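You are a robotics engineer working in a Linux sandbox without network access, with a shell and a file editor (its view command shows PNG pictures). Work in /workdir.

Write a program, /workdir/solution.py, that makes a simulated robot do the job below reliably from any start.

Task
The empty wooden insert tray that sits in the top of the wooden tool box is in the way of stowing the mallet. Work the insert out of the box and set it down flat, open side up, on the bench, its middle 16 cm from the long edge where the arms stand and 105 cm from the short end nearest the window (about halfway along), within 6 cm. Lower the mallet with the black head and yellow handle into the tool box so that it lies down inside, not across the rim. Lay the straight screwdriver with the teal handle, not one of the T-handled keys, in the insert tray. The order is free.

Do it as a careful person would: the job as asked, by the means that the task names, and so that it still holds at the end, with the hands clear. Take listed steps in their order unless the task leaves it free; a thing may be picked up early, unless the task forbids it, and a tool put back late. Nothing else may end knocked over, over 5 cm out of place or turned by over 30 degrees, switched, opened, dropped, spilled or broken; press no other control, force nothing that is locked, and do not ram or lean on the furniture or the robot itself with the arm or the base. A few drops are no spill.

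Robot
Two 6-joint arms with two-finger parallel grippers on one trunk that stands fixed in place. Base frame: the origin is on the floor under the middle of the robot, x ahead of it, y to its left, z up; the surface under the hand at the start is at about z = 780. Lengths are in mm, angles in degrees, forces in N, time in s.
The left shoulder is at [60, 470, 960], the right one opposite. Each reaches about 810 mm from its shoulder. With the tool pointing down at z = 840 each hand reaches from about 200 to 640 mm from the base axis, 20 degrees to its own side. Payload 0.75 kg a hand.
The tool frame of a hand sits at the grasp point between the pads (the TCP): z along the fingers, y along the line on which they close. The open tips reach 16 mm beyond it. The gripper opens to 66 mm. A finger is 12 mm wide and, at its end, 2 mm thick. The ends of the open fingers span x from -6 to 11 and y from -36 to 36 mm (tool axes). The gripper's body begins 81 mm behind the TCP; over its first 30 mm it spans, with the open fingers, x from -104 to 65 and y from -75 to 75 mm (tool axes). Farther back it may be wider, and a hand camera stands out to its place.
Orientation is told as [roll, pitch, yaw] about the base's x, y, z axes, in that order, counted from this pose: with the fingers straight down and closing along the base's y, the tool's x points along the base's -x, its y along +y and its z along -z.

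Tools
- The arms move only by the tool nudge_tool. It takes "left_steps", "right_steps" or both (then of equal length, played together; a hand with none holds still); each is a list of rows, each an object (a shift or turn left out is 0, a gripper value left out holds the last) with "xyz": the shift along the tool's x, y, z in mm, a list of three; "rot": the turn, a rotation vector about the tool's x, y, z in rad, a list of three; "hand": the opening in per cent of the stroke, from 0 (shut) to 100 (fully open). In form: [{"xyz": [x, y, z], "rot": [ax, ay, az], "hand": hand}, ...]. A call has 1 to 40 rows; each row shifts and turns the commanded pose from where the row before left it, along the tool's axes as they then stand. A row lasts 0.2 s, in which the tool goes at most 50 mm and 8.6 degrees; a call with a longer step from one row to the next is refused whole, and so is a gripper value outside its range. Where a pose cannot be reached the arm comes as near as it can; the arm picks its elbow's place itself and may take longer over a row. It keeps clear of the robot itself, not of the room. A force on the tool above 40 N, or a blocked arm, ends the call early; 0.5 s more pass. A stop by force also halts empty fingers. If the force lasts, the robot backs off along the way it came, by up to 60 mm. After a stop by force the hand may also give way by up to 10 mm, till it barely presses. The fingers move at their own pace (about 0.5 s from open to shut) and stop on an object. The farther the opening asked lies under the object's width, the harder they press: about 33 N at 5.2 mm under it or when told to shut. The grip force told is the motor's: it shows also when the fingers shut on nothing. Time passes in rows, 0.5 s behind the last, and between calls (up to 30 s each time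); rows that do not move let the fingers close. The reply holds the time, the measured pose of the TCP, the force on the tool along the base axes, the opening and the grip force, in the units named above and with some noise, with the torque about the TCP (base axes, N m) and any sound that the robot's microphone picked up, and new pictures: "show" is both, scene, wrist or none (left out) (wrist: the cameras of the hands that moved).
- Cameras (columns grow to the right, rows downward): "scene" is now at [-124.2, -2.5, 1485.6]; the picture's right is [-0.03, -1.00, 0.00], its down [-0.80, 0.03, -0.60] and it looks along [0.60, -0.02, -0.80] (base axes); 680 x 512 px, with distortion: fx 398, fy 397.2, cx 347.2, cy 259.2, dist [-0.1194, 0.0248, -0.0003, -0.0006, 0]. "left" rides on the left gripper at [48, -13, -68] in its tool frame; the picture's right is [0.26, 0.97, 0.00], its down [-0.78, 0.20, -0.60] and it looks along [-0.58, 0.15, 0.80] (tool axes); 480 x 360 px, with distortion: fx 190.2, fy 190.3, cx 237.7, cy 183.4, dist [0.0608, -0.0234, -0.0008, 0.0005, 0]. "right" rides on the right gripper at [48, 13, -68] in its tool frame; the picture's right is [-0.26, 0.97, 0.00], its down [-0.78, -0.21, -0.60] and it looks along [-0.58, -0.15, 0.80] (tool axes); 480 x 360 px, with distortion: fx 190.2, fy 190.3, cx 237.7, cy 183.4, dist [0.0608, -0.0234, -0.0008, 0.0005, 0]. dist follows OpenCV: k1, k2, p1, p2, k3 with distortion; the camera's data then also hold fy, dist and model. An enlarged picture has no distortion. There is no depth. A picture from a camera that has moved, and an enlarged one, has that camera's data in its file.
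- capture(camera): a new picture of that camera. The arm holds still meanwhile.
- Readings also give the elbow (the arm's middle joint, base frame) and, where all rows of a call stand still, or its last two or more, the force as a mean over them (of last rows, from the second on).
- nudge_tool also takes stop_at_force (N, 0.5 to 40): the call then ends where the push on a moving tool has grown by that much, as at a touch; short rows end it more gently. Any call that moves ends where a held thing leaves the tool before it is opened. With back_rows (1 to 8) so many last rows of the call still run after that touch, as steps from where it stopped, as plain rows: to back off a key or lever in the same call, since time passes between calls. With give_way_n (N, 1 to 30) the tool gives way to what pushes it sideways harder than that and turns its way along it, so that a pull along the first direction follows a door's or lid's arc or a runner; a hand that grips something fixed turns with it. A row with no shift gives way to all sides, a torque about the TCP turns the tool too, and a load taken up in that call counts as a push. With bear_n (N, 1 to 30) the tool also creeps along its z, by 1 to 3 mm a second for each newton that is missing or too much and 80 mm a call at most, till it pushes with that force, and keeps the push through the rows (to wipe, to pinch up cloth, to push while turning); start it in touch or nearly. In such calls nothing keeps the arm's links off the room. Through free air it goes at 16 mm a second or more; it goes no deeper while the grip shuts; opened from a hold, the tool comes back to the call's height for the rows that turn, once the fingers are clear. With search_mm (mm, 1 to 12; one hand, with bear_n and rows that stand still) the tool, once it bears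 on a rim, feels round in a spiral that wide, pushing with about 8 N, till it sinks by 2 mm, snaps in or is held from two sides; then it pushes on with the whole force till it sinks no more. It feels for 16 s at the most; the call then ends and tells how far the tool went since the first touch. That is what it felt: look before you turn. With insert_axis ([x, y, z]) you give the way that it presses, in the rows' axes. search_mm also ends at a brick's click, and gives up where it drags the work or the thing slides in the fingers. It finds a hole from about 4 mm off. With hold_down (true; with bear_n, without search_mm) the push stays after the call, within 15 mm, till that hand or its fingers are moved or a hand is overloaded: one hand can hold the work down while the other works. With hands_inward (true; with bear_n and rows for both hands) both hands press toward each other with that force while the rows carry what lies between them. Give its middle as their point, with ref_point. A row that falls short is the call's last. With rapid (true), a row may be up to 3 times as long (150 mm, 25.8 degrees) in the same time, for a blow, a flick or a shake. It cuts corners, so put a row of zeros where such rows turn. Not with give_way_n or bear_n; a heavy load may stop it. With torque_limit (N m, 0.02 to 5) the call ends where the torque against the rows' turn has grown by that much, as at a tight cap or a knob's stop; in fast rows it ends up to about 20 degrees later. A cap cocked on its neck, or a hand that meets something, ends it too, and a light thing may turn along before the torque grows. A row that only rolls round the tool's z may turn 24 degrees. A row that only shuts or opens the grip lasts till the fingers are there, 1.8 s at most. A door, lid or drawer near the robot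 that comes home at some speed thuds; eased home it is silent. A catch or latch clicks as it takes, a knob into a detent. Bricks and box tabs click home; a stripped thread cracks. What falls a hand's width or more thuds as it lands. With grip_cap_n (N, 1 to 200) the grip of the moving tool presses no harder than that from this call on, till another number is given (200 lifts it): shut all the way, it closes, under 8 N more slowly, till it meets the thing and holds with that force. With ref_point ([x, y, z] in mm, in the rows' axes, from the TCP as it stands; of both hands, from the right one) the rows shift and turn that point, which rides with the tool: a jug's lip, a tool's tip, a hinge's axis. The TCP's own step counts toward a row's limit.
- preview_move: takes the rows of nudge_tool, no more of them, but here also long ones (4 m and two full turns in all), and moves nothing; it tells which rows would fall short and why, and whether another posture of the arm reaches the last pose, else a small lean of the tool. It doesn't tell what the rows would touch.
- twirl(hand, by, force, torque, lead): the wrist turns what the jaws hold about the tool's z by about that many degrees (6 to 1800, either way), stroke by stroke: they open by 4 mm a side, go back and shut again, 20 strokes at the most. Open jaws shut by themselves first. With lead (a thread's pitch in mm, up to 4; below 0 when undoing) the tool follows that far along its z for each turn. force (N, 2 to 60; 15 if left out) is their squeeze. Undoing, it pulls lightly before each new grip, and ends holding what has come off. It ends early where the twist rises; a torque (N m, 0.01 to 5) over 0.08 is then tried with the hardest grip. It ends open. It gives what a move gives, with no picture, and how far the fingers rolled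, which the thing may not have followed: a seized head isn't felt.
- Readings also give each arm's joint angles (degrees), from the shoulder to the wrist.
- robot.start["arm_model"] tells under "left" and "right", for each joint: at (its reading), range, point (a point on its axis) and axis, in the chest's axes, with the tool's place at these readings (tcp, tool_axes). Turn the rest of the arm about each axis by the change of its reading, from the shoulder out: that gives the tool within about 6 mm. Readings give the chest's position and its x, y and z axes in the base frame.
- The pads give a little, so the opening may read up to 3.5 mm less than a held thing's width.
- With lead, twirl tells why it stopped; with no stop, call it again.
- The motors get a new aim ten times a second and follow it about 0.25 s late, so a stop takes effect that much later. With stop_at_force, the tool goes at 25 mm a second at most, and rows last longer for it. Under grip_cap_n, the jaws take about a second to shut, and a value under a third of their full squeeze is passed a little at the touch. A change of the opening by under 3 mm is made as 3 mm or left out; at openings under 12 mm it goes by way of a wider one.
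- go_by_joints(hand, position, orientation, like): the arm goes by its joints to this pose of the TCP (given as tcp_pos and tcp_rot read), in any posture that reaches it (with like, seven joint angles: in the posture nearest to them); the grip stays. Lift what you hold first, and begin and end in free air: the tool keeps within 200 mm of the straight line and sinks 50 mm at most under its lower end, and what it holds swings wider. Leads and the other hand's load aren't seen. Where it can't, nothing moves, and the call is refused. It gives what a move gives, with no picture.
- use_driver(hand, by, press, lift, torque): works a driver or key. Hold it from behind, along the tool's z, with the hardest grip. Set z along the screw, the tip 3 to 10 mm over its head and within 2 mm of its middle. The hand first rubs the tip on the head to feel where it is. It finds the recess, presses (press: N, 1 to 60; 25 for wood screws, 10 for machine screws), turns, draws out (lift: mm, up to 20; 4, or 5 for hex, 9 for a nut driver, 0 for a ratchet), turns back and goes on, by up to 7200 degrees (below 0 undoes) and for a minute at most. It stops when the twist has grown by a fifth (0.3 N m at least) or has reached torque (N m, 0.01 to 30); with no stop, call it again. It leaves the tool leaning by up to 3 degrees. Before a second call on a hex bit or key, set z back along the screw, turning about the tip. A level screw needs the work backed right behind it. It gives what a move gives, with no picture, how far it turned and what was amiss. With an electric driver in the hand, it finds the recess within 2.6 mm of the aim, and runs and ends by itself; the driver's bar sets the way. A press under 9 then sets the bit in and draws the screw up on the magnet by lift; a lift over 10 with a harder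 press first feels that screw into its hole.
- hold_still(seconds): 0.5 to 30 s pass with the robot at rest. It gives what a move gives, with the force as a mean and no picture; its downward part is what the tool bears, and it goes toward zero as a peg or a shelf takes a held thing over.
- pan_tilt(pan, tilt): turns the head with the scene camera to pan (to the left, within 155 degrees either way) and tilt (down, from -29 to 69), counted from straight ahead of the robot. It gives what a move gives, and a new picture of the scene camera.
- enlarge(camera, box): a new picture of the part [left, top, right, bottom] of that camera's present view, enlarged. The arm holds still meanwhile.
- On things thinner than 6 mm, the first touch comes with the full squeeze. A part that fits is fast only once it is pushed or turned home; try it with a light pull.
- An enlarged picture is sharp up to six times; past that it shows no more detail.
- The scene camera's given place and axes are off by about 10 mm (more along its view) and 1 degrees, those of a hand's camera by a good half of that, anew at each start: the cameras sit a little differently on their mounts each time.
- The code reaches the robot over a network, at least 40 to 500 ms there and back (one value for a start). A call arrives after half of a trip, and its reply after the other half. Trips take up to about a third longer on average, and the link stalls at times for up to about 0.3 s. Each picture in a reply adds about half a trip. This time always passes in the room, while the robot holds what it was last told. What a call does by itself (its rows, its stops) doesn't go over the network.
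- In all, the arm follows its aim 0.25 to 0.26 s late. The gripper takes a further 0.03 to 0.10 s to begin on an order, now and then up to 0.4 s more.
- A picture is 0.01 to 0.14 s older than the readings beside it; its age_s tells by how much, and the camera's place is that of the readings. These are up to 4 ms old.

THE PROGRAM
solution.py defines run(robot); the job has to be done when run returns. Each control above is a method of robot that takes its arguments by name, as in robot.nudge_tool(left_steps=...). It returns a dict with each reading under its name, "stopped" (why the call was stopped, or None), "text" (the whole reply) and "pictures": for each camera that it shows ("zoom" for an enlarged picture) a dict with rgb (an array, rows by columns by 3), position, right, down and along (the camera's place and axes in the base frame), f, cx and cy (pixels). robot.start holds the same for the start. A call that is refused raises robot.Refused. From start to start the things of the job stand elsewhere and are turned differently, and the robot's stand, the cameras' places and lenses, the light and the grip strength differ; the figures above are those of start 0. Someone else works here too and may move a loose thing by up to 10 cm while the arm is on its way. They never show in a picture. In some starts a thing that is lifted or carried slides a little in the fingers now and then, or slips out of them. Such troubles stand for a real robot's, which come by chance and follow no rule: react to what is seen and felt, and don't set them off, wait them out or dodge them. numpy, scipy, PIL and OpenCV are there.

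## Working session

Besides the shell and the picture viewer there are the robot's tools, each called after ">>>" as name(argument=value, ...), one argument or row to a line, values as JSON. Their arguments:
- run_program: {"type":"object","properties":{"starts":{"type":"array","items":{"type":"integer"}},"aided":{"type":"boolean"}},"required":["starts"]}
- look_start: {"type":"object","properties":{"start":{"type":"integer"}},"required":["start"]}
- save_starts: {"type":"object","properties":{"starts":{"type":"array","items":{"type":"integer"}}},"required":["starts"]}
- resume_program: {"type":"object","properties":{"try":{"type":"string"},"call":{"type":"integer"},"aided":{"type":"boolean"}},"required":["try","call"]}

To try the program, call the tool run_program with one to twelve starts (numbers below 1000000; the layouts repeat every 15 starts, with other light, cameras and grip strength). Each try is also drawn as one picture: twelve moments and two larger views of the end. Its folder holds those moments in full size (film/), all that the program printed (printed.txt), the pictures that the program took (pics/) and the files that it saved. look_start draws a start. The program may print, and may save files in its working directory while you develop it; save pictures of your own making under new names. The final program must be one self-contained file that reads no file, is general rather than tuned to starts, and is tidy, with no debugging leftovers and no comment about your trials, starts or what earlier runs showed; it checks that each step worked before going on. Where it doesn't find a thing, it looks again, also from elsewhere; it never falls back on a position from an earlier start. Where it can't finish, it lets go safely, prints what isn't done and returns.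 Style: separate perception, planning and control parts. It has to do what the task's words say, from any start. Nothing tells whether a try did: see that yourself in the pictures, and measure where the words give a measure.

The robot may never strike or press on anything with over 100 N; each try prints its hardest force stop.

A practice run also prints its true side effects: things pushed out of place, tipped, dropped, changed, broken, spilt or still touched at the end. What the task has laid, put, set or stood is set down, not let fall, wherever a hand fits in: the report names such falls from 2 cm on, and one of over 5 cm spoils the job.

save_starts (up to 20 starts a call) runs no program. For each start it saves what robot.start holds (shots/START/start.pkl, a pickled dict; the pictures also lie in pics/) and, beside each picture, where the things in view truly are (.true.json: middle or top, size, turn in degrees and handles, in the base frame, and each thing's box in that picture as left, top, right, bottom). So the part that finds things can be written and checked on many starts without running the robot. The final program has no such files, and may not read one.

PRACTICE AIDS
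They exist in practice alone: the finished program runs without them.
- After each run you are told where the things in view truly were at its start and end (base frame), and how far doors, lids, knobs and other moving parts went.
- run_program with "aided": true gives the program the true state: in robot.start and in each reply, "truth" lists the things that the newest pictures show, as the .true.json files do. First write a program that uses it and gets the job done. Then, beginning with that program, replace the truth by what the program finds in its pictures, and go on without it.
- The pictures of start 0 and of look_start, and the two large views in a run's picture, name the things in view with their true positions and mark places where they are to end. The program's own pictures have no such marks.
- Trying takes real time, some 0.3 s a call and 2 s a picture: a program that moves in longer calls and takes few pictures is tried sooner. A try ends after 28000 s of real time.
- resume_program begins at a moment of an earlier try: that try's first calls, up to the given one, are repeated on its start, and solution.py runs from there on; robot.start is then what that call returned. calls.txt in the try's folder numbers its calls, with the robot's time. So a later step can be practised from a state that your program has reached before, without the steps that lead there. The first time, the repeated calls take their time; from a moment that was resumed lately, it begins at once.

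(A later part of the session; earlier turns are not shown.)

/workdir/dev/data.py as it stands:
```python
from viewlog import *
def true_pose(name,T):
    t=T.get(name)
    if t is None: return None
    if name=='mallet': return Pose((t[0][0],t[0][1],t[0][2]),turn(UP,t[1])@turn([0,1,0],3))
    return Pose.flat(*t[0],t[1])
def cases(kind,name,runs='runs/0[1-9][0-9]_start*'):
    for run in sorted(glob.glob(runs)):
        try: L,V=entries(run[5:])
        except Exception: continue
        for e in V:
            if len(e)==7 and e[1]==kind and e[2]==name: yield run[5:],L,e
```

>>> run_program(
  starts=[165,166,167,168,169,170],
  aided=true,
)

```text
start 165: the program ran to its end; ended at 498 s after 206 calls; force stops 0; side effects: tool tray is still touched; teal driver is still touched; tool tray was dropped, not set down; tool tray doesn't lie flat; picture: runs/026_start165/film.png
truly, at the start (base frame, mm): tool tray middle [340.0, 69.0, 942.0], turned -90.0 degrees; stone workbench top [800.0, 340.0, 780.0], turned -90.0 degrees; rubber mallet middle [480.0, -365.0, 809.0], turned 20.0 degrees; wooden tool box middle [347.0, -20.0, 869.0], turned -90.0 degrees; teal screwdriver middle [492.0, 334.0, 789.0], turned 89.0 degrees; tool tray top [340.0, 69.0, 934.0], turned -90.0 degrees; adjustable spanner middle [259.0, -85.0, 798.0], turned -89.0 degrees; long T-handle hex key middle [324.0, 50.0, 795.0], turned -96.0 degrees; 13 mm spanner middle [394.0, 34.0, 794.0], turned -78.0 degrees; long red screwdriver middle [435.0, -78.0, 800.0], turned -91.0 degrees
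truly, at the end (base frame, mm): tool tray middle [259.0, 315.0, 825.0], turned -100.0 degrees; stone workbench top [800.0, 340.0, 780.0], turned -90.0 degrees; rubber mallet middle [347.0, -21.0, 826.0], turned -91.0 degrees; wooden tool box middle [347.0, -20.0, 869.0], turned -90.0 degrees; teal screwdriver middle [490.0, 337.0, 827.0], turned 90.0 degrees; tool tray top [257.0, 315.0, 818.0], turned -100.0 degrees; loose clutch middle [646.0, 371.0, 785.0], turned -90.0 degrees; green nozzle middle [644.0, 410.0, 784.0], turned -158.0 degrees; small screwdriver middle [595.0, 99.0, 786.0], turned 162.0 degrees; 10 mm spanner middle [729.0, 383.0, 783.0], turned -92.0 degrees; long T-handle hex key middle [325.0, 51.0, 797.0], turned -95.0 degrees; short T-spanner middle [544.0, 560.0, 786.0], turned 18.0 degrees; 13 mm spanner middle [394.0, 34.0, 794.0], turned -78.0 degrees; clutch drum middle [693.0, 514.0, 825.0], turned to 0.0 degrees (shut 0.0, open 360.0); blue rag middle [720.0, 117.0, 793.0]; 4.5 mm T-handle hex key middle [666.0, 18.0, 785.0], turned -80.0 degrees
truly, parts that move: clutch rotor turns from 0 (shut) to 360 (open) degrees: -0 at the start, -0 to -0 on the way, -0 at the end; primer bulb slides from 0 (shut) to 6 (open) mm: -0 at the start, -0 to -0 on the way, -0 at the end; choke lever turns from 0 (shut) to 60 (open) degrees: 0 at the start, 0 to 0 on the way, 0 at the end; clutch drum turns from 0 (shut) to 360 (open) degrees: 0 at the start, 0 to 0 on the way, 0 at the end
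 the tray is not where it was.
Trying again: the tray is not where it was.
Trying again: the fingers missed the tray.
Trying again: the tray is not where it was.
Traceback (most recent call last):
  File "solution.py", line 2471, in run
    try: _run(robot)
         ~~~~^^^^^^^
  File "solution.py", line 2392, in run
    left = Job(robot).work()
  File "solution.py", line 2520, in _drop_work
    try: return _work(self)
                ~~~~~^^^^^^
  File "solution.py", line 2380, in work
    doubted = () if any(self.attend_to(name) for name in left) else left
                    ~~~^^^^^^^^^^^^^^^^^^^^^^^^^^^^^^^^^^^^^^^
  File "solution.py", line 2380, in <genexpr>
    doubted = () if any(self.attend_to(name) for name in left) else left
                        ~~~~~~~~~~~~~~^^^^^^
  File "solution.py", line 2365, in attend_to
    return {"tray": self.move_tray, "mallet": self.move_mallet, "screwdriver": self.move_screwdriver}[name]()
           ~~~~~~~~~~~~~~~~~~~~~~~~~~~~~~~~~~~~~~~~~~~~~~~~~~~~~~~~~~~~~~~~~~~~~~~~~~~~~~~~~~~~~~~~~~~~~~~~^^
  File "solution.py", line 2350, in move_screwdriver
    if self.transfer(LAY_DRIVER):
       ~~~~~~~~~~~~~^^^^^^^^^^^^
  File "solution.py", line 2294, in transfer
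    self.deliver(arm, errand, load, way)
    ~~~~~~~~~~~~^^^^^^^^^^^^^^^^^^^^^^^^
  File "solution.py", line 2252, in deliver
    self.check_hold(arm, load)
    ~~~~~~~~~~~~~~~^^^^^^^^^^^
  File "solution.py", line 2211, in check_hold
    self.observer.locate("tray", views, blocks)
    ~~~~~~~~~~~~~~~~~~~~^^^^^^^^^^^^^^^^^^^^^^^
  File "solution.py", line 2460, in g
    return f(self, thing, views, *a)
  File "solution.py", line 2427, in g
    t0 = _time.process_time(); r = f(self, *a, **k); dt = _time.process_time() - t0
                                   ~^^^^^^^^^^^^^^^
  File "solution.py", line 1165, in locate
    return method(views, list(held))
  File "solution.py", line 1191, in locate_tray
    tray = tray or find_fallen_tray(views, box, others, list(filter(None, level_poses())), known)
                   ~~~~~~~~~~~~~~~~^^^^^^^^^^^^^^^^^^^^^^^^^^^^^^^^^^^^^^^^^^^^^^^^^^^^^^^^^^^^^^
  File "solution.py", line 874, in find_fallen_tray
    for guess in fallen_tray_guesses(views, box, others) + ([known] if known else []):
                 ~~~~~~~~~~~~~~~~~~~^^^^^^^^^^^^^^^^^^^^
  File "solution.py", line 845, in fallen_tray_guesses
    tensor = cv2.GaussianBlur(tensor * mask[..., None], (0, 0), 3.5 * float(view.scale(box.p)))
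cv2.error: std::bad_alloc

start 166: the program ran to its end; ended at 167 s after 77 calls; force stops 0; side effects: none; picture: runs/026_start166/film.png
truly, at the start (base frame, mm): tool tray middle [390.0, 69.0, 942.0], turned -90.0 degrees; stone workbench top [850.0, 340.0, 780.0], turned -90.0 degrees; rubber mallet middle [711.0, -275.0, 809.0], turned -140.0 degrees; wooden tool box middle [397.0, -20.0, 869.0], turned -90.0 degrees; teal screwdriver middle [588.0, 289.0, 789.0], turned 91.0 degrees; tool tray top [390.0, 69.0, 934.0], turned -90.0 degrees; adjustable spanner middle [309.0, -85.0, 798.0], turned -89.0 degrees; long T-handle hex key middle [374.0, 50.0, 795.0], turned -96.0 degrees; long red screwdriver middle [485.0, -78.0, 800.0], turned -91.0 degrees; 13 mm spanner middle [444.0, 34.0, 794.0], turned -78.0 degrees
truly, at the end (base frame, mm): tool tray middle [381.0, 317.0, 794.0], turned -93.0 degrees; stone workbench top [850.0, 340.0, 780.0], turned -90.0 degrees; rubber mallet middle [711.0, -275.0, 809.0], turned -140.0 degrees; wooden tool box middle [397.0, -20.0, 869.0], turned -90.0 degrees; teal screwdriver middle [588.0, 289.0, 789.0], turned 91.0 degrees; tool tray top [381.0, 317.0, 786.0], turned -93.0 degrees; clutch rotor middle [475.0, 725.0, 840.0], turned to -0.0 degrees (shut 0.0, open 360.0); primer bulb middle [445.0, 787.0, 873.0], slid to -0.0 (shut 0.0, open 6.0); stripped engine middle [501.0, 747.0, 844.0], turned -90.0 degrees; choke lever middle [487.0, 821.0, 893.0], turned to 0.0 degrees (shut 0.0, open 60.0); spark plug middle [558.0, -559.0, 791.0], turned -78.0 degrees
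truly, parts that move: clutch rotor turns from 0 (shut) to 360 (open) degrees: -0 at the start, -0 to -0 on the way, -0 at the end; primer bulb slides from 0 (shut) to 6 (open) mm: -0 at the start, -0 to -0 on the way, -0 at the end; choke lever turns from 0 (shut) to 60 (open) degrees: 0 at the start, 0 to 0 on the way, 0 at the end
DROP at share 0.07 aside -0.7: [-2.8, 52.9, 203.2] [1.0, 1.1, 0.3]
Trying again: the tray has slipped out.
Not done: practice ended early.

start 167: the program ran to its end; ended at 152 s after 83 calls; force stops 0; side effects: none; picture: runs/026_start167/film.png
truly, at the start (base frame, mm): tool tray middle [390.0, 119.0, 942.0], turned -90.0 degrees; stone workbench top [850.0, 390.0, 780.0], turned -90.0 degrees; rubber mallet middle [598.0, -301.0, 809.0], turned -2.0 degrees; wooden tool box middle [397.0, 30.0, 869.0], turned -90.0 degrees; teal screwdriver middle [647.0, 315.0, 789.0], turned 168.0 degrees; tool tray top [390.0, 119.0, 934.0], turned -90.0 degrees; adjustable spanner middle [309.0, -35.0, 798.0], turned -89.0 degrees; long T-handle hex key middle [374.0, 100.0, 795.0], turned -96.0 degrees; 13 mm spanner middle [444.0, 84.0, 794.0], turned -78.0 degrees; long red screwdriver middle [485.0, -28.0, 800.0], turned -91.0 degrees
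truly, at the end (base frame, mm): tool tray middle [398.0, 380.0, 794.0], turned -90.0 degrees; stone workbench top [850.0, 390.0, 780.0], turned -90.0 degrees; rubber mallet middle [598.0, -301.0, 809.0], turned -2.0 degrees; wooden tool box middle [397.0, 28.0, 869.0], turned -90.0 degrees; teal screwdriver middle [647.0, 315.0, 789.0], turned 168.0 degrees; tool tray top [398.0, 380.0, 786.0], turned -90.0 degrees; clutch rotor middle [475.0, 775.0, 840.0], turned to -0.0 degrees (shut 0.0, open 360.0); spark plug middle [558.0, -509.0, 791.0], turned -78.0 degrees; primer bulb middle [445.0, 837.0, 873.0], slid to -0.0 (shut 0.0, open 6.0)
truly, parts that move: clutch rotor turns from 0 (shut) to 360 (open) degrees: -0 at the start, -0 to -0 on the way, -0 at the end; primer bulb slides from 0 (shut) to 6 (open) mm: -0 at the start, -0 to -0 on the way, -0 at the end; clutch drum turns from 0 (shut) to 360 (open) degrees: 0 at the start, 0 to 0 on the way, 0 at the end; clutch rotor turns from 0 (shut) to 360 (open) degrees: -0 at the start, -0 to -0 on the way, -0 at the end; clutch rotor turns from 0 (shut) to 360 (open) degrees: 0 at the start, 0 to 0 on the way, 0 at the end
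DROP at share 0.55 aside -3.4: [-6.8, 291.3, 209.9] [-0.8, 1.4, -0.3]
Trying again: the tray has slipped out.
Not done: practice ended early.

start 168: the program ran to its end; ended at 323 s after 154 calls; force stops 0; side effects: teal driver is still touched; picture: runs/026_start168/film.png
truly, at the start (base frame, mm): tool tray middle [340.0, 69.0, 942.0], turned -90.0 degrees; stone workbench top [800.0, 340.0, 780.0], turned -90.0 degrees; rubber mallet middle [561.0, -301.0, 809.0], turned -177.0 degrees; wooden tool box middle [347.0, -20.0, 869.0], turned -90.0 degrees; teal screwdriver middle [621.0, 245.0, 789.0], turned -6.0 degrees; tool tray top [340.0, 69.0, 934.0], turned -90.0 degrees; adjustable spanner middle [259.0, -85.0, 798.0], turned -89.0 degrees; long T-handle hex key middle [324.0, 50.0, 795.0], turned -96.0 degrees; 13 mm spanner middle [394.0, 34.0, 794.0], turned -78.0 degrees; long red screwdriver middle [435.0, -78.0, 800.0], turned -91.0 degrees
truly, at the end (base frame, mm): tool tray middle [340.0, 323.0, 794.0], turned -90.0 degrees; stone workbench top [800.0, 340.0, 780.0], turned -90.0 degrees; rubber mallet middle [333.0, -27.0, 825.0], turned -86.0 degrees; wooden tool box middle [347.0, -20.0, 869.0], turned -90.0 degrees; teal screwdriver middle [621.0, 245.0, 837.0], turned -6.0 degrees; tool tray top [340.0, 323.0, 786.0], turned -90.0 degrees; loose clutch middle [646.0, 370.0, 785.0], turned -90.0 degrees; small screwdriver middle [595.0, 99.0, 786.0], turned 162.0 degrees; green nozzle middle [644.0, 410.0, 784.0], turned -158.0 degrees; blue rag middle [720.0, 117.0, 793.0]; 10 mm spanner middle [729.0, 382.0, 783.0], turned -92.0 degrees; 4.5 mm T-handle hex key middle [666.0, 18.0, 785.0], turned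 -80.0 degrees; long T-spanner middle [702.0, 36.0, 796.0], turned 16.0 degrees; 4 mm T-handle hex key middle [794.0, 41.0, 785.0], turned -86.0 degrees; 3 mm T-handle hex key middle [714.0, 2.0, 787.0], turned -117.0 degrees; steel pin middle [800.0, 84.0, 789.0], turned -172.0 degrees
truly, parts that move: clutch rotor turns from 0 (shut) to 360 (open) degrees: -0 at the start, -0 to -0 on the way, -0 at the end; primer bulb slides from 0 (shut) to 6 (open) mm: -0 at the start, -0 to -0 on the way, -0 at the end; choke lever turns from 0 (shut) to 60 (open) degrees: 0 at the start, 0 to 0 on the way, 0 at the end; clutch rotor turns from 0 (shut) to 360 (open) degrees: -0 at the start, -0 to -0 on the way, -0 at the end; clutch drum turns from 0 (shut) to 360 (open) degrees: 0 at the start, 0 to 0 on the way, 0 at the end; clutch rotor turns from 0 (shut) to 360 (open) degrees: 0 at the start, 0 to 0 on the way, 0 at the end
side 1.5: [3.8, 168.7, 215.3] [2.4, 1.2, 0.1]
Trying again: the tray has slipped out.
Trying again: the tray has slipped out.
Trying again: the mallet has moved.
Traceback (most recent call last):
  File "solution.py", line 2471, in run
    try: _run(robot)
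         ~~~~^^^^^^^
  File "solution.py", line 2392, in run
    left = Job(robot).work()
  File "solution.py", line 2520, in _drop_work
    try: return _work(self)
                ~~~~~^^^^^^
  File "solution.py", line 2380, in work
    doubted = () if any(self.attend_to(name) for name in left) else left
                    ~~~^^^^^^^^^^^^^^^^^^^^^^^^^^^^^^^^^^^^^^^
  File "solution.py", line 2380, in <genexpr>
    doubted = () if any(self.attend_to(name) for name in left) else left
                        ~~~~~~~~~~~~~~^^^^^^
  File "solution.py", line 2365, in attend_to
    return {"tray": self.move_tray, "mallet": self.move_mallet, "screwdriver": self.move_screwdriver}[name]()
           ~~~~~~~~~~~~~~~~~~~~~~~~~~~~~~~~~~~~~~~~~~~~~~~~~~~~~~~~~~~~~~~~~~~~~~~~~~~~~~~~~~~~~~~~~~~~~~~~^^
  File "solution.py", line 2350, in move_screwdriver
    if self.transfer(LAY_DRIVER):
       ~~~~~~~~~~~~~^^^^^^^^^^^^
  File "solution.py", line 2294, in transfer
    self.deliver(arm, errand, load, way)
    ~~~~~~~~~~~~^^^^^^^^^^^^^^^^^^^^^^^^
  File "solution.py", line 2252, in deliver
    self.check_hold(arm, load)
    ~~~~~~~~~~~~~~~^^^^^^^^^^^
  File "solution.py", line 2211, in check_hold
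    self.observer.locate("tray", views, blocks)
    ~~~~~~~~~~~~~~~~~~~~^^^^^^^^^^^^^^^^^^^^^^^
  File "solution.py", line 2460, in g
    return f(self, thing, views, *a)
  File "solution.py", line 2427, in g
    t0 = _time.process_time(); r = f(self, *a, **k); dt = _time.process_time() - t0
                                   ~^^^^^^^^^^^^^^^
  File "solution.py", line 1165, in locate
    return method(views, list(held))
  File "solution.py", line 1191, in locate_tray
    tray = tray or find_fallen_tray(views, box, others, list(filter(None, level_poses())), known)
                   ~~~~~~~~~~~~~~~~^^^^^^^^^^^^^^^^^^^^^^^^^^^^^^^^^^^^^^^^^^^^^^^^^^^^^^^^^^^^^^
  File "solution.py", line 874, in find_fallen_tray
    for guess in fallen_tray_guesses(views, box, others) + ([known] if known else []):
                 ~~~~~~~~~~~~~~~~~~~^^^^^^^^^^^^^^^^^^^^
  File "solution.py", line 845, in fallen_tray_guesses
    tensor = cv2.GaussianBlur(tensor * mask[..., None], (0, 0), 3.5 * float(view.scale(box.p)))
cv2.error: std::bad_alloc

start 169: the program ran to its end; ended at 464 s after 183 calls; force stops 0; side effects: tool tray tipped; tool tray was dropped, not set down; tool tray doesn't lie flat; picture: runs/026_start169/film.png
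truly, at the start (base frame, mm): tool tray middle [440.0, 119.0, 942.0], turned -90.0 degrees; stone workbench top [900.0, 390.0, 780.0], turned -90.0 degrees; rubber mallet middle [675.0, -311.0, 809.0], turned 168.0 degrees; wooden tool box middle [447.0, 30.0, 869.0], turned -90.0 degrees; teal screwdriver middle [652.0, 361.0, 789.0], turned 90.0 degrees; tool tray top [440.0, 119.0, 934.0], turned -90.0 degrees; long T-handle hex key middle [424.0, 100.0, 795.0], turned -96.0 degrees; 13 mm spanner middle [494.0, 84.0, 794.0], turned -78.0 degrees; long red screwdriver middle [535.0, -28.0, 800.0], turned -91.0 degrees
truly, at the end (base frame, mm): tool tray middle [383.0, 280.0, 876.0], turned -90.0 degrees; stone workbench top [900.0, 390.0, 780.0], turned -90.0 degrees; rubber mallet middle [675.0, -311.0, 809.0], turned 168.0 degrees; wooden tool box middle [447.0, 30.0, 869.0], turned -90.0 degrees; teal screwdriver middle [652.0, 361.0, 789.0], turned 90.0 degrees
truly, parts that move: clutch rotor turns from 0 (shut) to 360 (open) degrees: -0 at the start, -0 to -0 on the way, -0 at the end; clutch drum turns from 0 (shut) to 360 (open) degrees: 0 at the start, 0 to 0 on the way, 0 at the end
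DROP at share 0.48 aside 2.3: [2.0, 257.4, 211.4] [-0.5, 1.7, -0.0]
Trying again: the tray has slipped out.
Trying again: the tray is not where it was.
Trying again: the tray is not where it was.
Trying again: the tray is not where it was.
Trying again: the tray is not where it was.
Trying again: the tray is not where it was.
Not done: the insert tray is not in its place on the bench; the mallet does not lie in the tool box; the screwdriver does not lie in the tray.

start 170: the program ran to its end; ended at 223 s after 104 calls; force stops 0; side effects: none; picture: runs/026_start170/film.png
truly, at the start (base frame, mm): tool tray middle [333.0, 65.0, 942.0], turned -90.0 degrees; stone workbench top [800.0, 340.0, 780.0], turned -90.0 degrees; rubber mallet middle [575.0, -387.0, 809.0], turned -12.0 degrees; wooden tool box middle [340.0, -24.0, 869.0], turned -90.0 degrees; teal screwdriver middle [529.0, 300.0, 789.0], turned -115.0 degrees; tool tray top [333.0, 65.0, 934.0], turned -90.0 degrees; adjustable spanner middle [252.0, -89.0, 798.0], turned -89.0 degrees; long red screwdriver middle [428.0, -82.0, 800.0], turned -91.0 degrees; 13 mm spanner middle [387.0, 30.0, 794.0], turned -78.0 degrees
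truly, at the end (base frame, mm): tool tray middle [347.0, 324.0, 794.0], turned -90.0 degrees; stone workbench top [800.0, 340.0, 780.0], turned -90.0 degrees; rubber mallet middle [575.0, -387.0, 809.0], turned -12.0 degrees; wooden tool box middle [340.0, -24.0, 869.0], turned -90.0 degrees; teal screwdriver middle [529.0, 300.0, 789.0], turned -115.0 degrees; tool tray top [347.0, 324.0, 786.0], turned -90.0 degrees; clutch rotor middle [425.0, 725.0, 840.0], turned to -0.0 degrees (shut 0.0, open 360.0); primer bulb middle [395.0, 788.0, 873.0], slid to -0.0 (shut 0.0, open 6.0); stripped engine middle [451.0, 747.0, 844.0], turned -90.0 degrees; spark plug middle [508.0, -558.0, 791.0], turned -78.0 degrees; choke lever middle [437.0, 821.0, 893.0], turned to 0.0 degrees (shut 0.0, open 60.0); short T-spanner middle [544.0, 560.0, 786.0], turned 18.0 degrees; spark plug middle [547.0, -568.0, 790.0], turned -107.0 degrees; steel parts tray middle [540.0, -590.0, 791.0], turned -86.0 degrees
truly, parts that move: clutch rotor turns from 0 (shut) to 360 (open) degrees: -0 at the start, -0 to -0 on the way, -0 at the end; primer bulb slides from 0 (shut) to 6 (open) mm: -0 at the start, -0 to -0 on the way, -0 at the end; choke lever turns from 0 (shut) to 60 (open) degrees: 0 at the start, 0 to 0 on the way, 0 at the end; clutch drum turns from 0 (shut) to 360 (open) degrees: 0 at the start, 0 to 0 on the way, 0 at the end; clutch rotor turns from 0 (shut) to 360 (open) degrees: -0 at the start, -0 to -0 on the way, -0 at the end; clutch rotor turns from 0 (shut) to 360 (open) degrees: 0 at the start, 0 to 0 on the way, 0 at the end
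DROP at share 0.11 aside 1.7: [0.9, 67.6, 208.4] [2.2, 1.7, -0.1]
Trying again: the tray has slipped out.
Not done: practice ended early.
```

```bash
cd /workdir && python dev/brief.py 026; grep -n "def scale" -A4 src/30_camera.py; cat dev/viewlog.py dev/sv.py; for s in 165 169; do echo == $s; grep -v "hand \|move\|jaws" runs/026_start$s/dbg.txt | sed -n '/DROP/,$p' | cut -c1-190 | head -60; done
```

```text
026_start165 
  15 r tray_pull 0.10 t25 f1 w5.9 f1 
  33 l tray_pick 0.44 t0 f3 w5.7 h(12,5°) 
   !! DROP at share 0.25 aside -1.5: [-2.4, 128.9, 220.7] [5.7, 2.4, -1.8] w0.0 
   !! Trying again: the tray has slipped out. 
  54 l tray_pick 0.85 t1 f1 w5.7 h(6,2°) !left 
   !! Trying again: the tray has slipped out. no-tra VIEW no-tra VIEW no-tra VIEW ERRtra@84[-8,29,-32] 
  84 l tray_pick 0.27 t0 no-tra 
   !! Trying again: the tray is not where it was. no-tra VIEW ERRtra@95[114,-611,67] 
  95 r mallet_pull 1.10 t41 f1 w27.7 f-1 no-tra VIEW ERRtra@117[-10,28,-32] 
  117 l tray_pick 0.27 t0 no-tra 
   !! Trying again: the tray is not where it was. no-tra VIEW no-tra VIEW ERRtra@131[53,-329,73] 
  131 l tray_pick 0.47 t52 ERRtra@134[62,-330,59] f2 w0.0 
   !! Trying again: the fingers missed the tray. ERRtra@143[61,-331,61] 
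  145 l tray_pick 0.79 t53 no-tra 
   !! Trying again: the tray is not where it was. no-tra VIEW ERRtra@155[-10,29,-32] 
  155 r mallet_pick 0.00 t0 ERRmal@158[17,2,0] 
  158 r mallet_pick 0.49 t20 f2 w19.2 h(54 -0 -8;1°) h(54 0 -8;1°) s f1 s f9 ERRtra@190[-10,29,-31] 
  192 l screwdriver_pick 0.16 t10 f3 w16.1
026_start166 
  15 r tray_pull 0.12 t30 f2 w5.7 f1 
  33 l tray_pick 0.26 t10 f2 w5.5 h(3,1°) 
   !! DROP at share 0.07 aside -0.7: [-2.8, 52.9, 203.2] [1.0, 1.1, 0.3] w0.0 
   !! Trying again: the tray has slipped out. 
  55 l tray_pick 0.53 t18 s f-0 w5.5 h(2,1°) h(19,4°) f-6 ERRtra@73[16,-326,86] 
   !! Not done: practice ended early.
026_start167 
  15 l tray_pull 0.77 t35 
  15 r tray_pull 0.48 t35 f1 w5.6 f0 
  35 l tray_pick 0.16 t0 s f2 w5.6 h(1,1°) 
   !! DROP at share 0.55 aside -3.4: [-6.8, 291.3, 209.9] [-0.8, 1.4, -0.3] w0.0 
   !! Trying again: the tray has slipped out. 
  60 l tray_pick 0.00 t0 f3 w5.6 h(2,1°) h(1,0°) s f-1 
   !! Not done: practice ended early.
026_start168 
  15 r tray_pull 0.10 t25 s f4 w5.7 f-1 
  36 l tray_pick 0.04 t5 f1 w5.7 h(3,2°) 
   !! DROP at share 0.32 aside 1.5: [3.8, 168.7, 215.3] [2.4, 1.2, 0.1] w0.0 
   !! Trying again: the tray has slipped out. 
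  59 l tray_pick 0.00 t0 f2 w5.7 h(7,3°) !left 
   !! Trying again: the tray has slipped out. 
  77 r mallet_pick 0.50 t5 
   !! Trying again: the mallet has moved. 
  84 r mallet_pick 0.70 t5 
  84 r mallet_pull 0.04 t16 f0 w20.0 f-1 
  102 r mallet_pick 0.01 t0 f0 w18.9 h(58 0 -6;1°) h(64 0 -1;38°) h(64 0 -2;2°) s s f0 s f10 
  142 l screwdriver_pick 0.12 t20 s f2 w16.2
026_start169 
  15 l tray_pull 0.95 t35 
  15 r tray_pull 0.78 t35 f4 w5.6 f-1 
  37 l tray_pick 0.21 t15 s f2 w5.6 h(1,1°) 
   !! DROP at share 0.48 aside 2.3: [2.0, 257.4, 211.4] [-0.5, 1.7, -0.0] w0.0 
   !! Trying again: the tray has slipped out. ERRtra@60[46,-8,17] 
  61 l tray_pick 0.52 t64 ERRtra@64[60,-237,3] 
  64 l tray_pick 1.46 t55 ERRtra@66[57,-14,30] 
  66 l tray_pick 0.95 t61 no-tra 
   !! Trying again: the tray is not where it was. no-tra no-scr no-scr VIEW no-tra VIEW ERRtra@79[42,-29,11] VIEW 
  82 l tray_pick 0.60 t78 no-tra 
   !! Trying again: the tray is not where it was. ERRtra@87[60,-238,4] no-scr no-scr VIEW 
  93 l tray_pick 0.79 t54 ERRtra@96[44,-7,15] 
  96 l tray_pick 1.10 t64 no-tra 
   !! Trying again: the tray is not where it was. ERRtra@100[61,-238,2] no-scr no-scr VIEW 
  106 l tray_pick 0.84 t55 ERRtra@109[46,-7,16] 
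  109 l tray_pick 1.11 t64 no-tra 
   !! Trying again: the tray is not where it was. ERRtra@113[60,-238,3] no-scr no-scr VIEW 
  119 l tray_pick 0.82 t55 ERRtra@122[57,-14,29] 
  122 l tray_pick 0.98 t61 ERRtra@125[60,-237,3] 
  125 l tray_pick 1.62 t55 ERRtra@128[46,-7,16] 
  128 l tray_pick 1.11 t64 no-tra 
   !! Trying again: the tray is not where it was. ERRtra@133[61,-236,3] no-scr no-scr VIEW VIEW no-tra VIEW no-tra VIEW no-tra VIEW no-tra VIEW ERRtra@159[60,-235,4] VIEW VIEW VIEW no-tra VIEW ERRtra@174[62,-299,6] VIEW VIEW 
   !! Not done: the insert tray is not in its place on the bench; the mallet does not lie in the tool box; the screw
026_start170 
  15 r tray_pull 0.10 t20 s f1 w5.7 f2 
  35 l tray_pick 0.40 t0 f1 w5.6 h(3,1°) 
   !! DROP at share 0.11 aside 1.7: [0.9, 67.6, 208.4] [2.2, 1.7, -0.1] w0.0 
   !! Trying again: the tray has slipped out. 
  59 r tray_pull 0.06 t15 f2 w5.6 f-1 
  77 l tray_pick 0.02 t0 s f1 w5.6 h(3,1°) h(3,1°) s f-3 
   !! Not done: practice ended early.
47:    def scale(self, points):
48-        """Pixels per mm at the points."""
49-        return self.focal[0] / np.maximum(self.pose.local(points)[..., 2], 1e-3)
50-
51-    def rays(self, pixels):
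from lib import *
def load_view(d):
    v=View(dict(rgb=d['rgb'],f=d['focal'][0],fy=d['focal'][1],cx=d['centre'][0],cy=d['centre'][1],dist=d['dist']),Pose(*d['pose']))
    v.screens=[Block(a,b,Pose(p,R)) for a,b,p,R in d['screens']];return v
def load_scene(P):
    s=Scene();s.poses={k:Pose(*p) for k,p in P.items()};return s
def entries(run):
    L=pickle.load(open(f'/workdir/runs/{run}/log.pkl','rb'));return L,L['views']
# usage: sv.py run call[:viewindex] ...   draws logged views with the estimate (red) and the truth (green)
from viewlog import *
def outline_pts(name,pose):
    if name in('box','tray'): return pose.apply(BOX_PIECES if name=='box' else TRAY_PIECES).reshape(-1,3)
    f=MALLET_FINDER if name=='mallet' else DRIVER_FINDER
    return pose.apply(np.concatenate([f.whole.centres]+([np.outer(np.linspace(35,120,9),(1,0,0))] if name!='mallet' else [])))
if __name__=='__main__':
    ims=[];run=None
    for a in sys.argv[1:]:
        if 'start' in a: run=a;L,V=entries(run);continue
        n,_,k=a.partition(':');e=[e for e in V if e[0]==int(n) and e[2]!='box'] or [e for e in V if e[0]==int(n)]
        e=e[-1];v=load_view(e[3][int(k or -1)]);s=load_scene(e[4]);sets=[]
        if e[2] in s.poses: sets.append((outline_pts(e[2],s.poses[e[2]]),(0,0,255)))
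        im=draw(v,sets,1);im=cv2.resize(im,(480,360));cv2.putText(im,f'{run[4:]} {a} {e[1]} {e[2]}',(4,14),0,.45,(255,0,255),1);ims.append(im)
    while len(ims)%3: ims.append(ims[0]*0)
    cv2.imwrite('view/a.png',np.vstack([np.hstack(ims[i:i+3]) for i in range(0,len(ims),3)]))
== 165
DROP at share 0.25 aside -1.5: [-2.4, 128.9, 220.7] [5.7, 2.4, -1.8]
Trying again: the tray has slipped out.
[53] locate tray True [343.5 114.9 959.3] 1.5 ERR [1.5 2.9 1.3] -0.5 truetilt 0 (6s)
[54] locate mallet True [ 602.1 -319.2 809. ] -159.9 ERRmid [-0.3 1. -0. ] 0.1 truetilt 0
[54] pick l tray_pick 0.85 [234.7 115. 985.3] x-88 t1>-5
[57] locate tray True [336.6 113.6 963.3] 1.4 ERR [-5.4 1.6 5.3] -0.6 truetilt 0 (4s)
[64] feel 0.7 l [229. 114.6 993.7] x-89 t3>25 off [ 0.3 -1.2 0.8] 0.4 lead [ 0.8 -3.6 0.3] F [-4. 9. -4.] w 40.1
[67] held tray [ 1.7 3.3 -5.9 1.2 -1.7 0.2] tilt 2.0 ERR [ 1.9 2.5 12.4] 0.2 truetilt 4
[67] route tray [[233, 116, 1007], [233, 116, 1017], [234, 223, 1017], [234, 331, 1017], [234, 331, 1007], [234, 331, 1017], [287, 386, 1017], [341, 441, 1017], [341, 441, 874]]
[68] STOP row 14 (left hand): the held thing left the tool; the commanded pose is now the measured one
Trying again: the tray has slipped out.
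[72] locate tray False (3s)
[73] locate mallet True [ 601.7 -319.1 809.6] -160.0 ERRmid [-0.7 1.3 0.6] 0.0 truetilt 0
[74] locate screwdriver True [490.8 291.2 789. ] 89.3 ERR [-0.5 -0.3 0. ] 0.3 truetilt 0
[74] viewpoint l 181
[74] viewpoint r 31
[77] locate tray False (4s)
[77] viewpoint l 51
[77] viewpoint r 31
[80] locate tray False (4s)
[80] viewpoint l 21
[80] viewpoint r 30
[84] locate tray True [249. 343.1 780. ] -22.9 ERR [ -8. 29.1 -32. ] -12.9 truetilt 15 (3s)
[84] pick l tray_pick 0.27 [288.7 429.5 803. ] x157 t0>-180
[88] locate tray False [249. 343.1 780. ] -22.9 ERR [ -8. 28.1 -32. ] -12.9 truetilt 15 (4s)
Trying again: the tray is not where it was.
[90] locate tray False (3s)
[91] locate mallet True [ 602.3 -319.3 809. ] -160.0 ERRmid [-0.2 1.1 -0. ] -0.0 truetilt 0
[92] locate screwdriver True [490.7 291.4 789. ] 89.3 ERR [-0.5 -0.1 0. ] 0.3 truetilt 0
[92] viewpoint l 158
[92] viewpoint r 31
[95] locate tray True [ 371.2 -295.8 879.2] 23.1 ERR [ 114.2 -610.8 67.2] 33.1 truetilt 15 (3s)
[95] pick r mallet_pull 1.10 [ 548.8 -339.6 808.6] x0 t41>-83 (25s)
[104] feel 0.6 r [ 543.4 -332.4 808.6] x2 t41>-81 off [-0.6 -0.1 0.7] 0.2 lead [-1.9 1.3 0.9] F [ 4. -2. 8.] w 43.7
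[105] touch [ 543. -332.8 809.1] F [ 2. -3. 11.]
[109] feel -1.0 r [ 443.2 -343.9 809.4] x2 t41>-81 off [-0.9 -0.7 0.1] 0.5 lead [ 2.9 -2.4 16.7] F [17. 2. -8.] w 19.4
[113] locate tray False [ 371.2 -295.8 879.2] 23.1 ERR [ 113.2 -610.8 67.2] 33.1 truetilt 15 (3s)
[114] locate screwdriver True [490.8 291.4 789. ] 89.3 ERR [-0.5 -0.1 0. ] 0.3 truetilt 0
[114] viewpoint l 32
[114] viewpoint r 66
[117] locate tray True [248.1 343.2 780. ] -22.6 ERR [ -9.9 28.2 -32. ] -12.6 truetilt 15 (3s)
[117] pick l tray_pick 0.27 [287.4 429.7 803. ] x157 t0>-180
[121] locate tray False [248.1 343.2 780. ] -22.6 ERR [ -9.9 28.2 -32. ] -12.6 truetilt 15 (3s)
Trying again: the tray is not where it was.
[123] locate tray False (2s)
[124] locate mallet True [ 508.2 -355.3 809.6] 176.1 ERRmid [0.2 1.6 0.6] 0.1 truetilt 0
[125] locate screwdriver True [490.7 291.3 789. ] 89.3 ERR [-0.5 -0.2 0. ] 0.3 truetilt 0
[125] viewpoint l 158
[125] viewpoint r 34
[128] locate tray False (3s)
[128] viewpoint l 57
[128] viewpoint r 34
[131] locate tray True [310.8 -14.3 884.7] 9.8 ERR [ 52.8 -329.3 72.7] 19.8 truetilt 15 (3s)
[131] pick l tray_pick 0.47 [253.2 -19.4 980.4] x-60 t52>45
[134] locate tray True [320.4 -15.3 871.4] 0.8 ERR [ 62.4 -330.3 59.4] 10.8 truetilt 15 (3s)
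[138] feel 1.6 l [262.3 -7.9 966.7] x-63 t55>44 off [-0.1 0.9 1.9] 0.2 lead [-2.3 -1.4 -4.3] F [ 3. -2. 6.] w 40.1
Trying again: the fingers missed the tray.
[143] locate tray True [319. -16. 872.7] 0.9 ERR [ 61. -331. 60.7] 10.9 truetilt 15 (3s)
[144] locate mallet True [ 507.7 -355. 810.3] 176.1 ERRmid [-0.3 1.9 1.2] 0.1 truetilt 0
[145] locate screwdriver True [490.7 291.5 789. ] 89.3 ERR [-0.5 -0. 0. ] 0.3 truetilt 0
== 169
DROP at share 0.48 aside 2.3: [2.0, 257.4, 211.4] [-0.5, 1.7, -0.0]
Trying again: the tray has slipped out.
[60] locate tray True [428.6 272. 879. ] 1.2 ERR [45.6 -8. 17. ] 1.2 truetilt 67 (5s)
[61] locate mallet True [ 540.3 -283.4 810.9] -11.2 ERRmid [-6.8 2.3 1.9] 0.8 truetilt 0
[61] pick l tray_pick 0.52 [537.2 295.5 891.8] x92 t64>91
[64] locate tray True [443.4 43.1 865.3] -1.6 ERR [ 60.4 -236.9 3.3] -1.6 truetilt 67 (4s)
[64] pick l tray_pick 1.46 [381.2 48.3 958.8] x117 t55>48
[66] locate tray True [440.2 266. 891.7] 7.6 ERR [ 57.2 -14. 29.7] 7.6 truetilt 67 (4s)
[66] pick l tray_pick 0.95 [414. 330. 821.3] x-159 t61>107
[68] locate tray False [440.2 266. 891.7] 7.6 ERR [ 57.2 -14. 29.7] 7.6 truetilt 67 (4s)
Trying again: the tray is not where it was.
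[70] locate tray False (3s)
[71] locate mallet True [ 539.3 -283. 811.5] -11.3 ERRmid [-7.9 2.5 2.5] 0.7 truetilt 0
[72] locate screwdriver False [644.3 316. 789. ] 90.0 ERR [-7.7 -2.5 0. ] 0.0 truetilt 0
[73] locate screwdriver False [644.3 316. 789. ] 90.0 ERR [-7.7 -2.5 0. ] 0.0 truetilt 0
[73] viewpoint l 144
[73] viewpoint r 22
[76] locate tray False (4s)
[76] viewpoint l 34
[76] viewpoint r 22
[79] locate tray True [424.5 250.9 873.1] 0.7 ERR [ 41.5 -29.1 11.1] 0.7 truetilt 67 (4s)
[79] viewpoint l 190
[79] viewpoint r 36
[82] locate screwdriver True [650.3 320.6 789. ] 90.9 ERR [-1.7 2.1 0. ] 0.9 truetilt 0
[82] pick l tray_pick 0.60 [533.2 275.9 881.8] x90 t78>91
[85] locate tray False [424.5 250.9 873.1] 0.7 ERR [ 41.5 -29.1 11.1] 0.7 truetilt 67 (4s)
Trying again: the tray is not where it was.
[87] locate tray True [443.3 41.7 865.5] -1.1 ERR [ 60.3 -238.3 3.5] -1.1 truetilt 67 (3s)
[88] locate mallet True [ 539.1 -282.9 812.1] -11.2 ERRmid [-8.1 2.7 3.1] 0.8 truetilt 0
[89] locate screwdriver False [650.3 320.6 789. ] 90.9 ERR [-1.7 2.1 0. ] 0.9 truetilt 0
[90] locate screwdriver False [650.3 320.6 789. ] 90.9 ERR [-1.7 2.1 0. ] 0.9 truetilt 0
[90] viewpoint l 195
[90] viewpoint r 35
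[93] locate screwdriver True [650.8 315.4 789. ] 90.6 ERR [-1.2 -3.1 0. ] 0.6 truetilt 0
[93] pick l tray_pick 0.79 [381.1 46.2 958.9] x117 t54>48
[96] locate tray True [427.4 272.8 877.3] 1.3 ERR [44.4 -7.2 15.3] 1.3 truetilt 67 (4s)
[96] pick l tray_pick 1.10 [432.8 253.6 973.6] x-179 t64>91
[98] locate tray False [427.4 272.8 877.3] 1.3 ERR [44.4 -7.2 15.3] 1.3 truetilt 67 (4s)
Trying again: the tray is not where it was.
[100] locate tray True [444.4 42.1 864.1] -1.4 ERR [ 61.4 -237.9 2.1] -1.4 truetilt 67 (2s)
[101] locate mallet True [ 539.4 -283.1 811.5] -11.3 ERRmid [-7.8 2.4 2.5] 0.7 truetilt 0
[102] locate screwdriver False [650.8 315.4 789. ] 90.6 ERR [-1.2 -3.1 0. ] 0.6 truetilt 0
[103] locate screwdriver False [650.8 315.4 789. ] 90.6 ERR [-1.2 -3.1 0. ] 0.6 truetilt 0
[103] viewpoint l 191
[103] viewpoint r 36
[106] locate screwdriver True [645.7 320.4 789. ] 91.4 ERR [-6.3 1.9 0. ] 1.4 truetilt 0
[106] pick l tray_pick 0.84 [382.4 47.1 957.6] x117 t55>48
[109] locate tray True [429.1 272.7 877.5] 1.1 ERR [46.1 -7.3 15.5] 1.1 truetilt 67 (4s)
[109] pick l tray_pick 1.11 [433.8 253.6 973.8] x-179 t64>91
[111] locate tray False [429.1 272.7 877.5] 1.1 ERR [46.1 -7.3 15.5] 1.1 truetilt 67 (4s)
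Trying again: the tray is not where it was.
[113] locate tray True [443.5 42.5 865.1] -1.4 ERR [ 60.5 -237.5 3.1] -1.4 truetilt 67 (3s)
[114] locate mallet True [ 538.8 -282.8 812.1] -11.2 ERRmid [-8.4 2.8 3.1] 0.8 truetilt 0
[115] locate screwdriver False [645.7 320.4 789. ] 91.4 ERR [-6.3 1.9 0. ] 1.4 truetilt 0
[116] locate screwdriver False [645.7 320.4 789. ] 91.4 ERR [-6.3 1.9 0. ] 1.4 truetilt 0
[116] viewpoint l 192
[116] viewpoint r 35
[119] locate screwdriver True [652. 318.2 789. ] 91.7 ERR [ 0. -0.3 0. ] 1.7 truetilt 0
[119] pick l tray_pick 0.82 [381.5 47.4 958.6] x117 t55>48
[122] locate tray True [439.8 266.3 891.2] 7.8 ERR [ 56.8 -13.7 29.2] 7.8 truetilt 67 (4s)
```

```bash
cd /workdir && cat dev/t56.py; python dev/t56.py 2>&1 | tail -40; grep -v "hand \|jaws" runs/026_start168/dbg.txt | sed -n '/DROP/,$p' | cut -c1-190 | head -24
```

```text
from data import *
for run in sorted(glob.glob('runs/0[12][0-9]_start*')):
    try: L=pickle.load(open(run+'/log.pkl','rb'));log=L['log'];log[0][2]
    except Exception: continue
    for i,e in enumerate(log):
        r=e[-1]
        if r.get('stopped') and 'left the' in r['stopped']:
            h='left' if '(left' in r['stopped'] else 'right'
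            j=max(k for k in range(i) if any(row.get('hand')==0 for row in log[k][1].get(h+'_steps',[])))
            p0=np.array(log[j][-1][h+'_tcp_pos'])
            print(run[5:],i+1,'w',log[j][-1][h+'_gripper_width'],r['stopped'][11:17],[(round(x[-1]['time']-log[j][-1]['time'],1),(x[-1][h+'_tcp_pos']-p0).round().tolist()) for x in log[j+1:i+1] if 'time' in x[-1]])
015_start47 42 w 5.8 row 4  [(2.5, [-3.0, 5.0, 58.0])]
015_start47 62 w 5.7 row 28 [(1.7, [2.0, 0.0, 48.0]), (2.8, [0.0, -0.0, 56.0]), (3.9, [0.0, -1.0, 57.0]), (14.1, [6.0, 311.0, -80.0])]
015_start47 80 w 21.4 row 7  [(1.7, [-1.0, -2.0, 33.0]), (2.8, [-1.0, -2.0, 34.0]), (8.0, [-90.0, -17.0, 102.0])]
016_start48 96 w 5.7 row 4  [(2.0, [3.0, -4.0, 55.0])]
016_start48 209 w 5.7 row 3  [(1.8, [3.0, -3.0, 59.0])]
017_start48 120 w 18.9 row 12 [(1.4, [-3.0, -2.0, 4.0]), (2.8, [3.0, -0.0, 69.0]), (3.6, [3.0, -0.0, 70.0]), (7.8, [-4.0, -21.0, 71.0])]
019_start68 198 w 16.1 row 5  [(1.7, [6.0, -2.0, 32.0]), (2.8, [6.0, -2.0, 33.0]), (9.2, [-41.0, 5.0, 98.0])]
022_start120 128 w 16.0 row 1  [(1.5, [-2.0, -2.0, 31.0]), (2.6, [-2.0, -2.0, 33.0])]
022_start127 111 w 15.9 row 6  [(1.4, [-5.0, -0.0, 31.0]), (2.2, [-4.0, 0.0, 32.0]), (7.4, [-75.0, 15.0, 103.0])]
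022_start133 44 w 5.6 row 4  [(2.2, [1.0, -3.0, 56.0])]
023_start125 49 w 5.5 row 5  [(1.4, [0.0, -1.0, 46.0]), (2.2, [1.0, -1.0, 47.0]), (7.5, [-6.0, 10.0, 104.0])]
023_start127 47 w 5.7 row 5  [(1.3, [1.0, -1.0, 43.0]), (2.0, [-1.0, -1.0, 58.0]), (2.8, [-1.0, -1.0, 59.0]), (8.3, [-25.0, 34.0, 90.0])]
024_start139 52 w 5.5 row 8  [(1.5, [5.0, -0.0, 48.0]), (2.3, [6.0, -0.0, 50.0]), (5.6, [-2.0, 74.0, 63.0])]
026_start165 68 w 5.7 row 14 [(1.1, [4.0, 3.0, 11.0]), (2.0, [4.0, 3.0, 12.0]), (6.5, [3.0, 217.0, 16.0])]
026_start168 71 w 5.7 row 24 [(1.3, [-1.0, -0.0, 20.0]), (2.3, [-1.0, -1.0, 20.0]), (8.9, [-3.0, 176.0, -83.0])]
DROP at share 0.32 aside 1.5: [3.8, 168.7, 215.3] [2.4, 1.2, 0.1]
[53] move1 l [ 347.7 241.7 1052.7] x180 t4>-176 off [ 2.8 -2.6 2.1] 0.9 lead [ 1.4 0.6 10.6] F [ 0. -1. -8.] w 14.6
[56] move1 l [ 350.5 239.6 1116.7] x180 t5>175 off [-0.1 0. -0.6] 0.4 lead [ 3.4 -1.4 0.4] F [-10. 8. -10.] w 27.0
Trying again: the tray has slipped out.
[57] move1 l [ 300. 520. 1150.] x180 t0>-180 off [1.3 1. 0.8] 0.5 lead [1.8 0.2 2. ] F [-6. -2. -9.] w 27.0
[58] locate tray True [348.1 148.3 957.7] -0.2 ERR [ 4.1 -0.7 -0.3] -0.2 truetilt 0 (5s)
[59] locate mallet True [ 431.1 -312.5 807.7] 3.3 ERRmid [ 0.2 -4. -1.3] 0.3 truetilt 0
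[59] pick l tray_pick 0.00 [351.5 243.3 982.6] x180 t0>6
[61] move1 l [ 351.7 243.3 1062.6] x180 t0>6 off [-1.9 -0.2 -0.5] 0.8 lead [ 4.2 -4.3 -1.6] F [-9. 7. -6.] w 65.9
[62] locate tray True [348.3 148.5 957.1] -0.2 ERR [ 4.3 -0.5 -0.9] -0.2 truetilt 0 (5s)
[65] move1 l [ 351.9 243.2 1018.5] x180 t0>-44 off [ 2.1 -1.4 0.5] 0.3 lead [ 3.6 -2.6 -1.3] F [-10. 8. -5.] w 40.0
[67] feel 2.2 l [351.8 243.4 982.5] x180 t0>-44 off [-0.2 0. 2.3] 0.3 lead [ 1.2 -0.8 -5.7] F [ 2. -1. 6.] w 40.0
[69] move1 l [ 347.1 243.5 1011. ] x180 t0>-97 off [ 3.4 -0.7 -7.1] 0.3 lead [ 1.1 -2.5 15.6] F [ 2. -0. -12.] w 5.7
[70] held tray [ 0.2 0.3 -6.9 3. -0.8 -0.4] tilt 3.3 ERR [ 4.9 -0. -0.5] -0.8 truetilt 3
[70] route tray [[350, 242, 1005], [350, 242, 1025], [351, 331, 1025], [351, 420, 1025], [351, 420, 1005], [351, 420, 1005], [352, 420, 1005], [354, 421, 1005], [354, 421, 867]]
[71] STOP row 24 (left hand): the held thing left the tool; the commanded pose is now the measured one
[73] move1 l [348.4 421.1 961.4] x-180 t4>77 off [ 1. -1.1 -2.6] 0.5 lead [2.1 1.2 8. ] F [ 1. -1. -9.] w 27.0
Trying again: the tray has slipped out.
[74] move1 l [ 300. 520. 1150.] x180 t0>-180 off [1. 0.6 1. ] 0.6 lead [-0.4 1.2 3.8] F [-4. -2. -9.] w 27.0
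[75] locate tray True [343.7 321.7 780. ] -0.6 ERR [ 3.7 -1.3 0. ] -0.6 truetilt 0 (3s)
[76] locate mallet True [ 430.1 -311.8 809. ] 3.0 ERRmid [-0.7 -3.9 -0. ] 0.0 truetilt 0
[77] locate screwdriver True [576.2 245. 789. ] -7.1 ERR [-2.6 -4.5 0. ] -1.1 truetilt 0
[77] pick r mallet_pick 0.50 [ 487.7 -308.7 797.7] x-177 t5>-177
[79] move1 r [ 481.6 -309. 867.5] x-177 t5>-177 off [-3.6 1.8 1.5] 1.4 lead [3.1 2. 4. ] F [-14. -7. 1.] w 65.6
```

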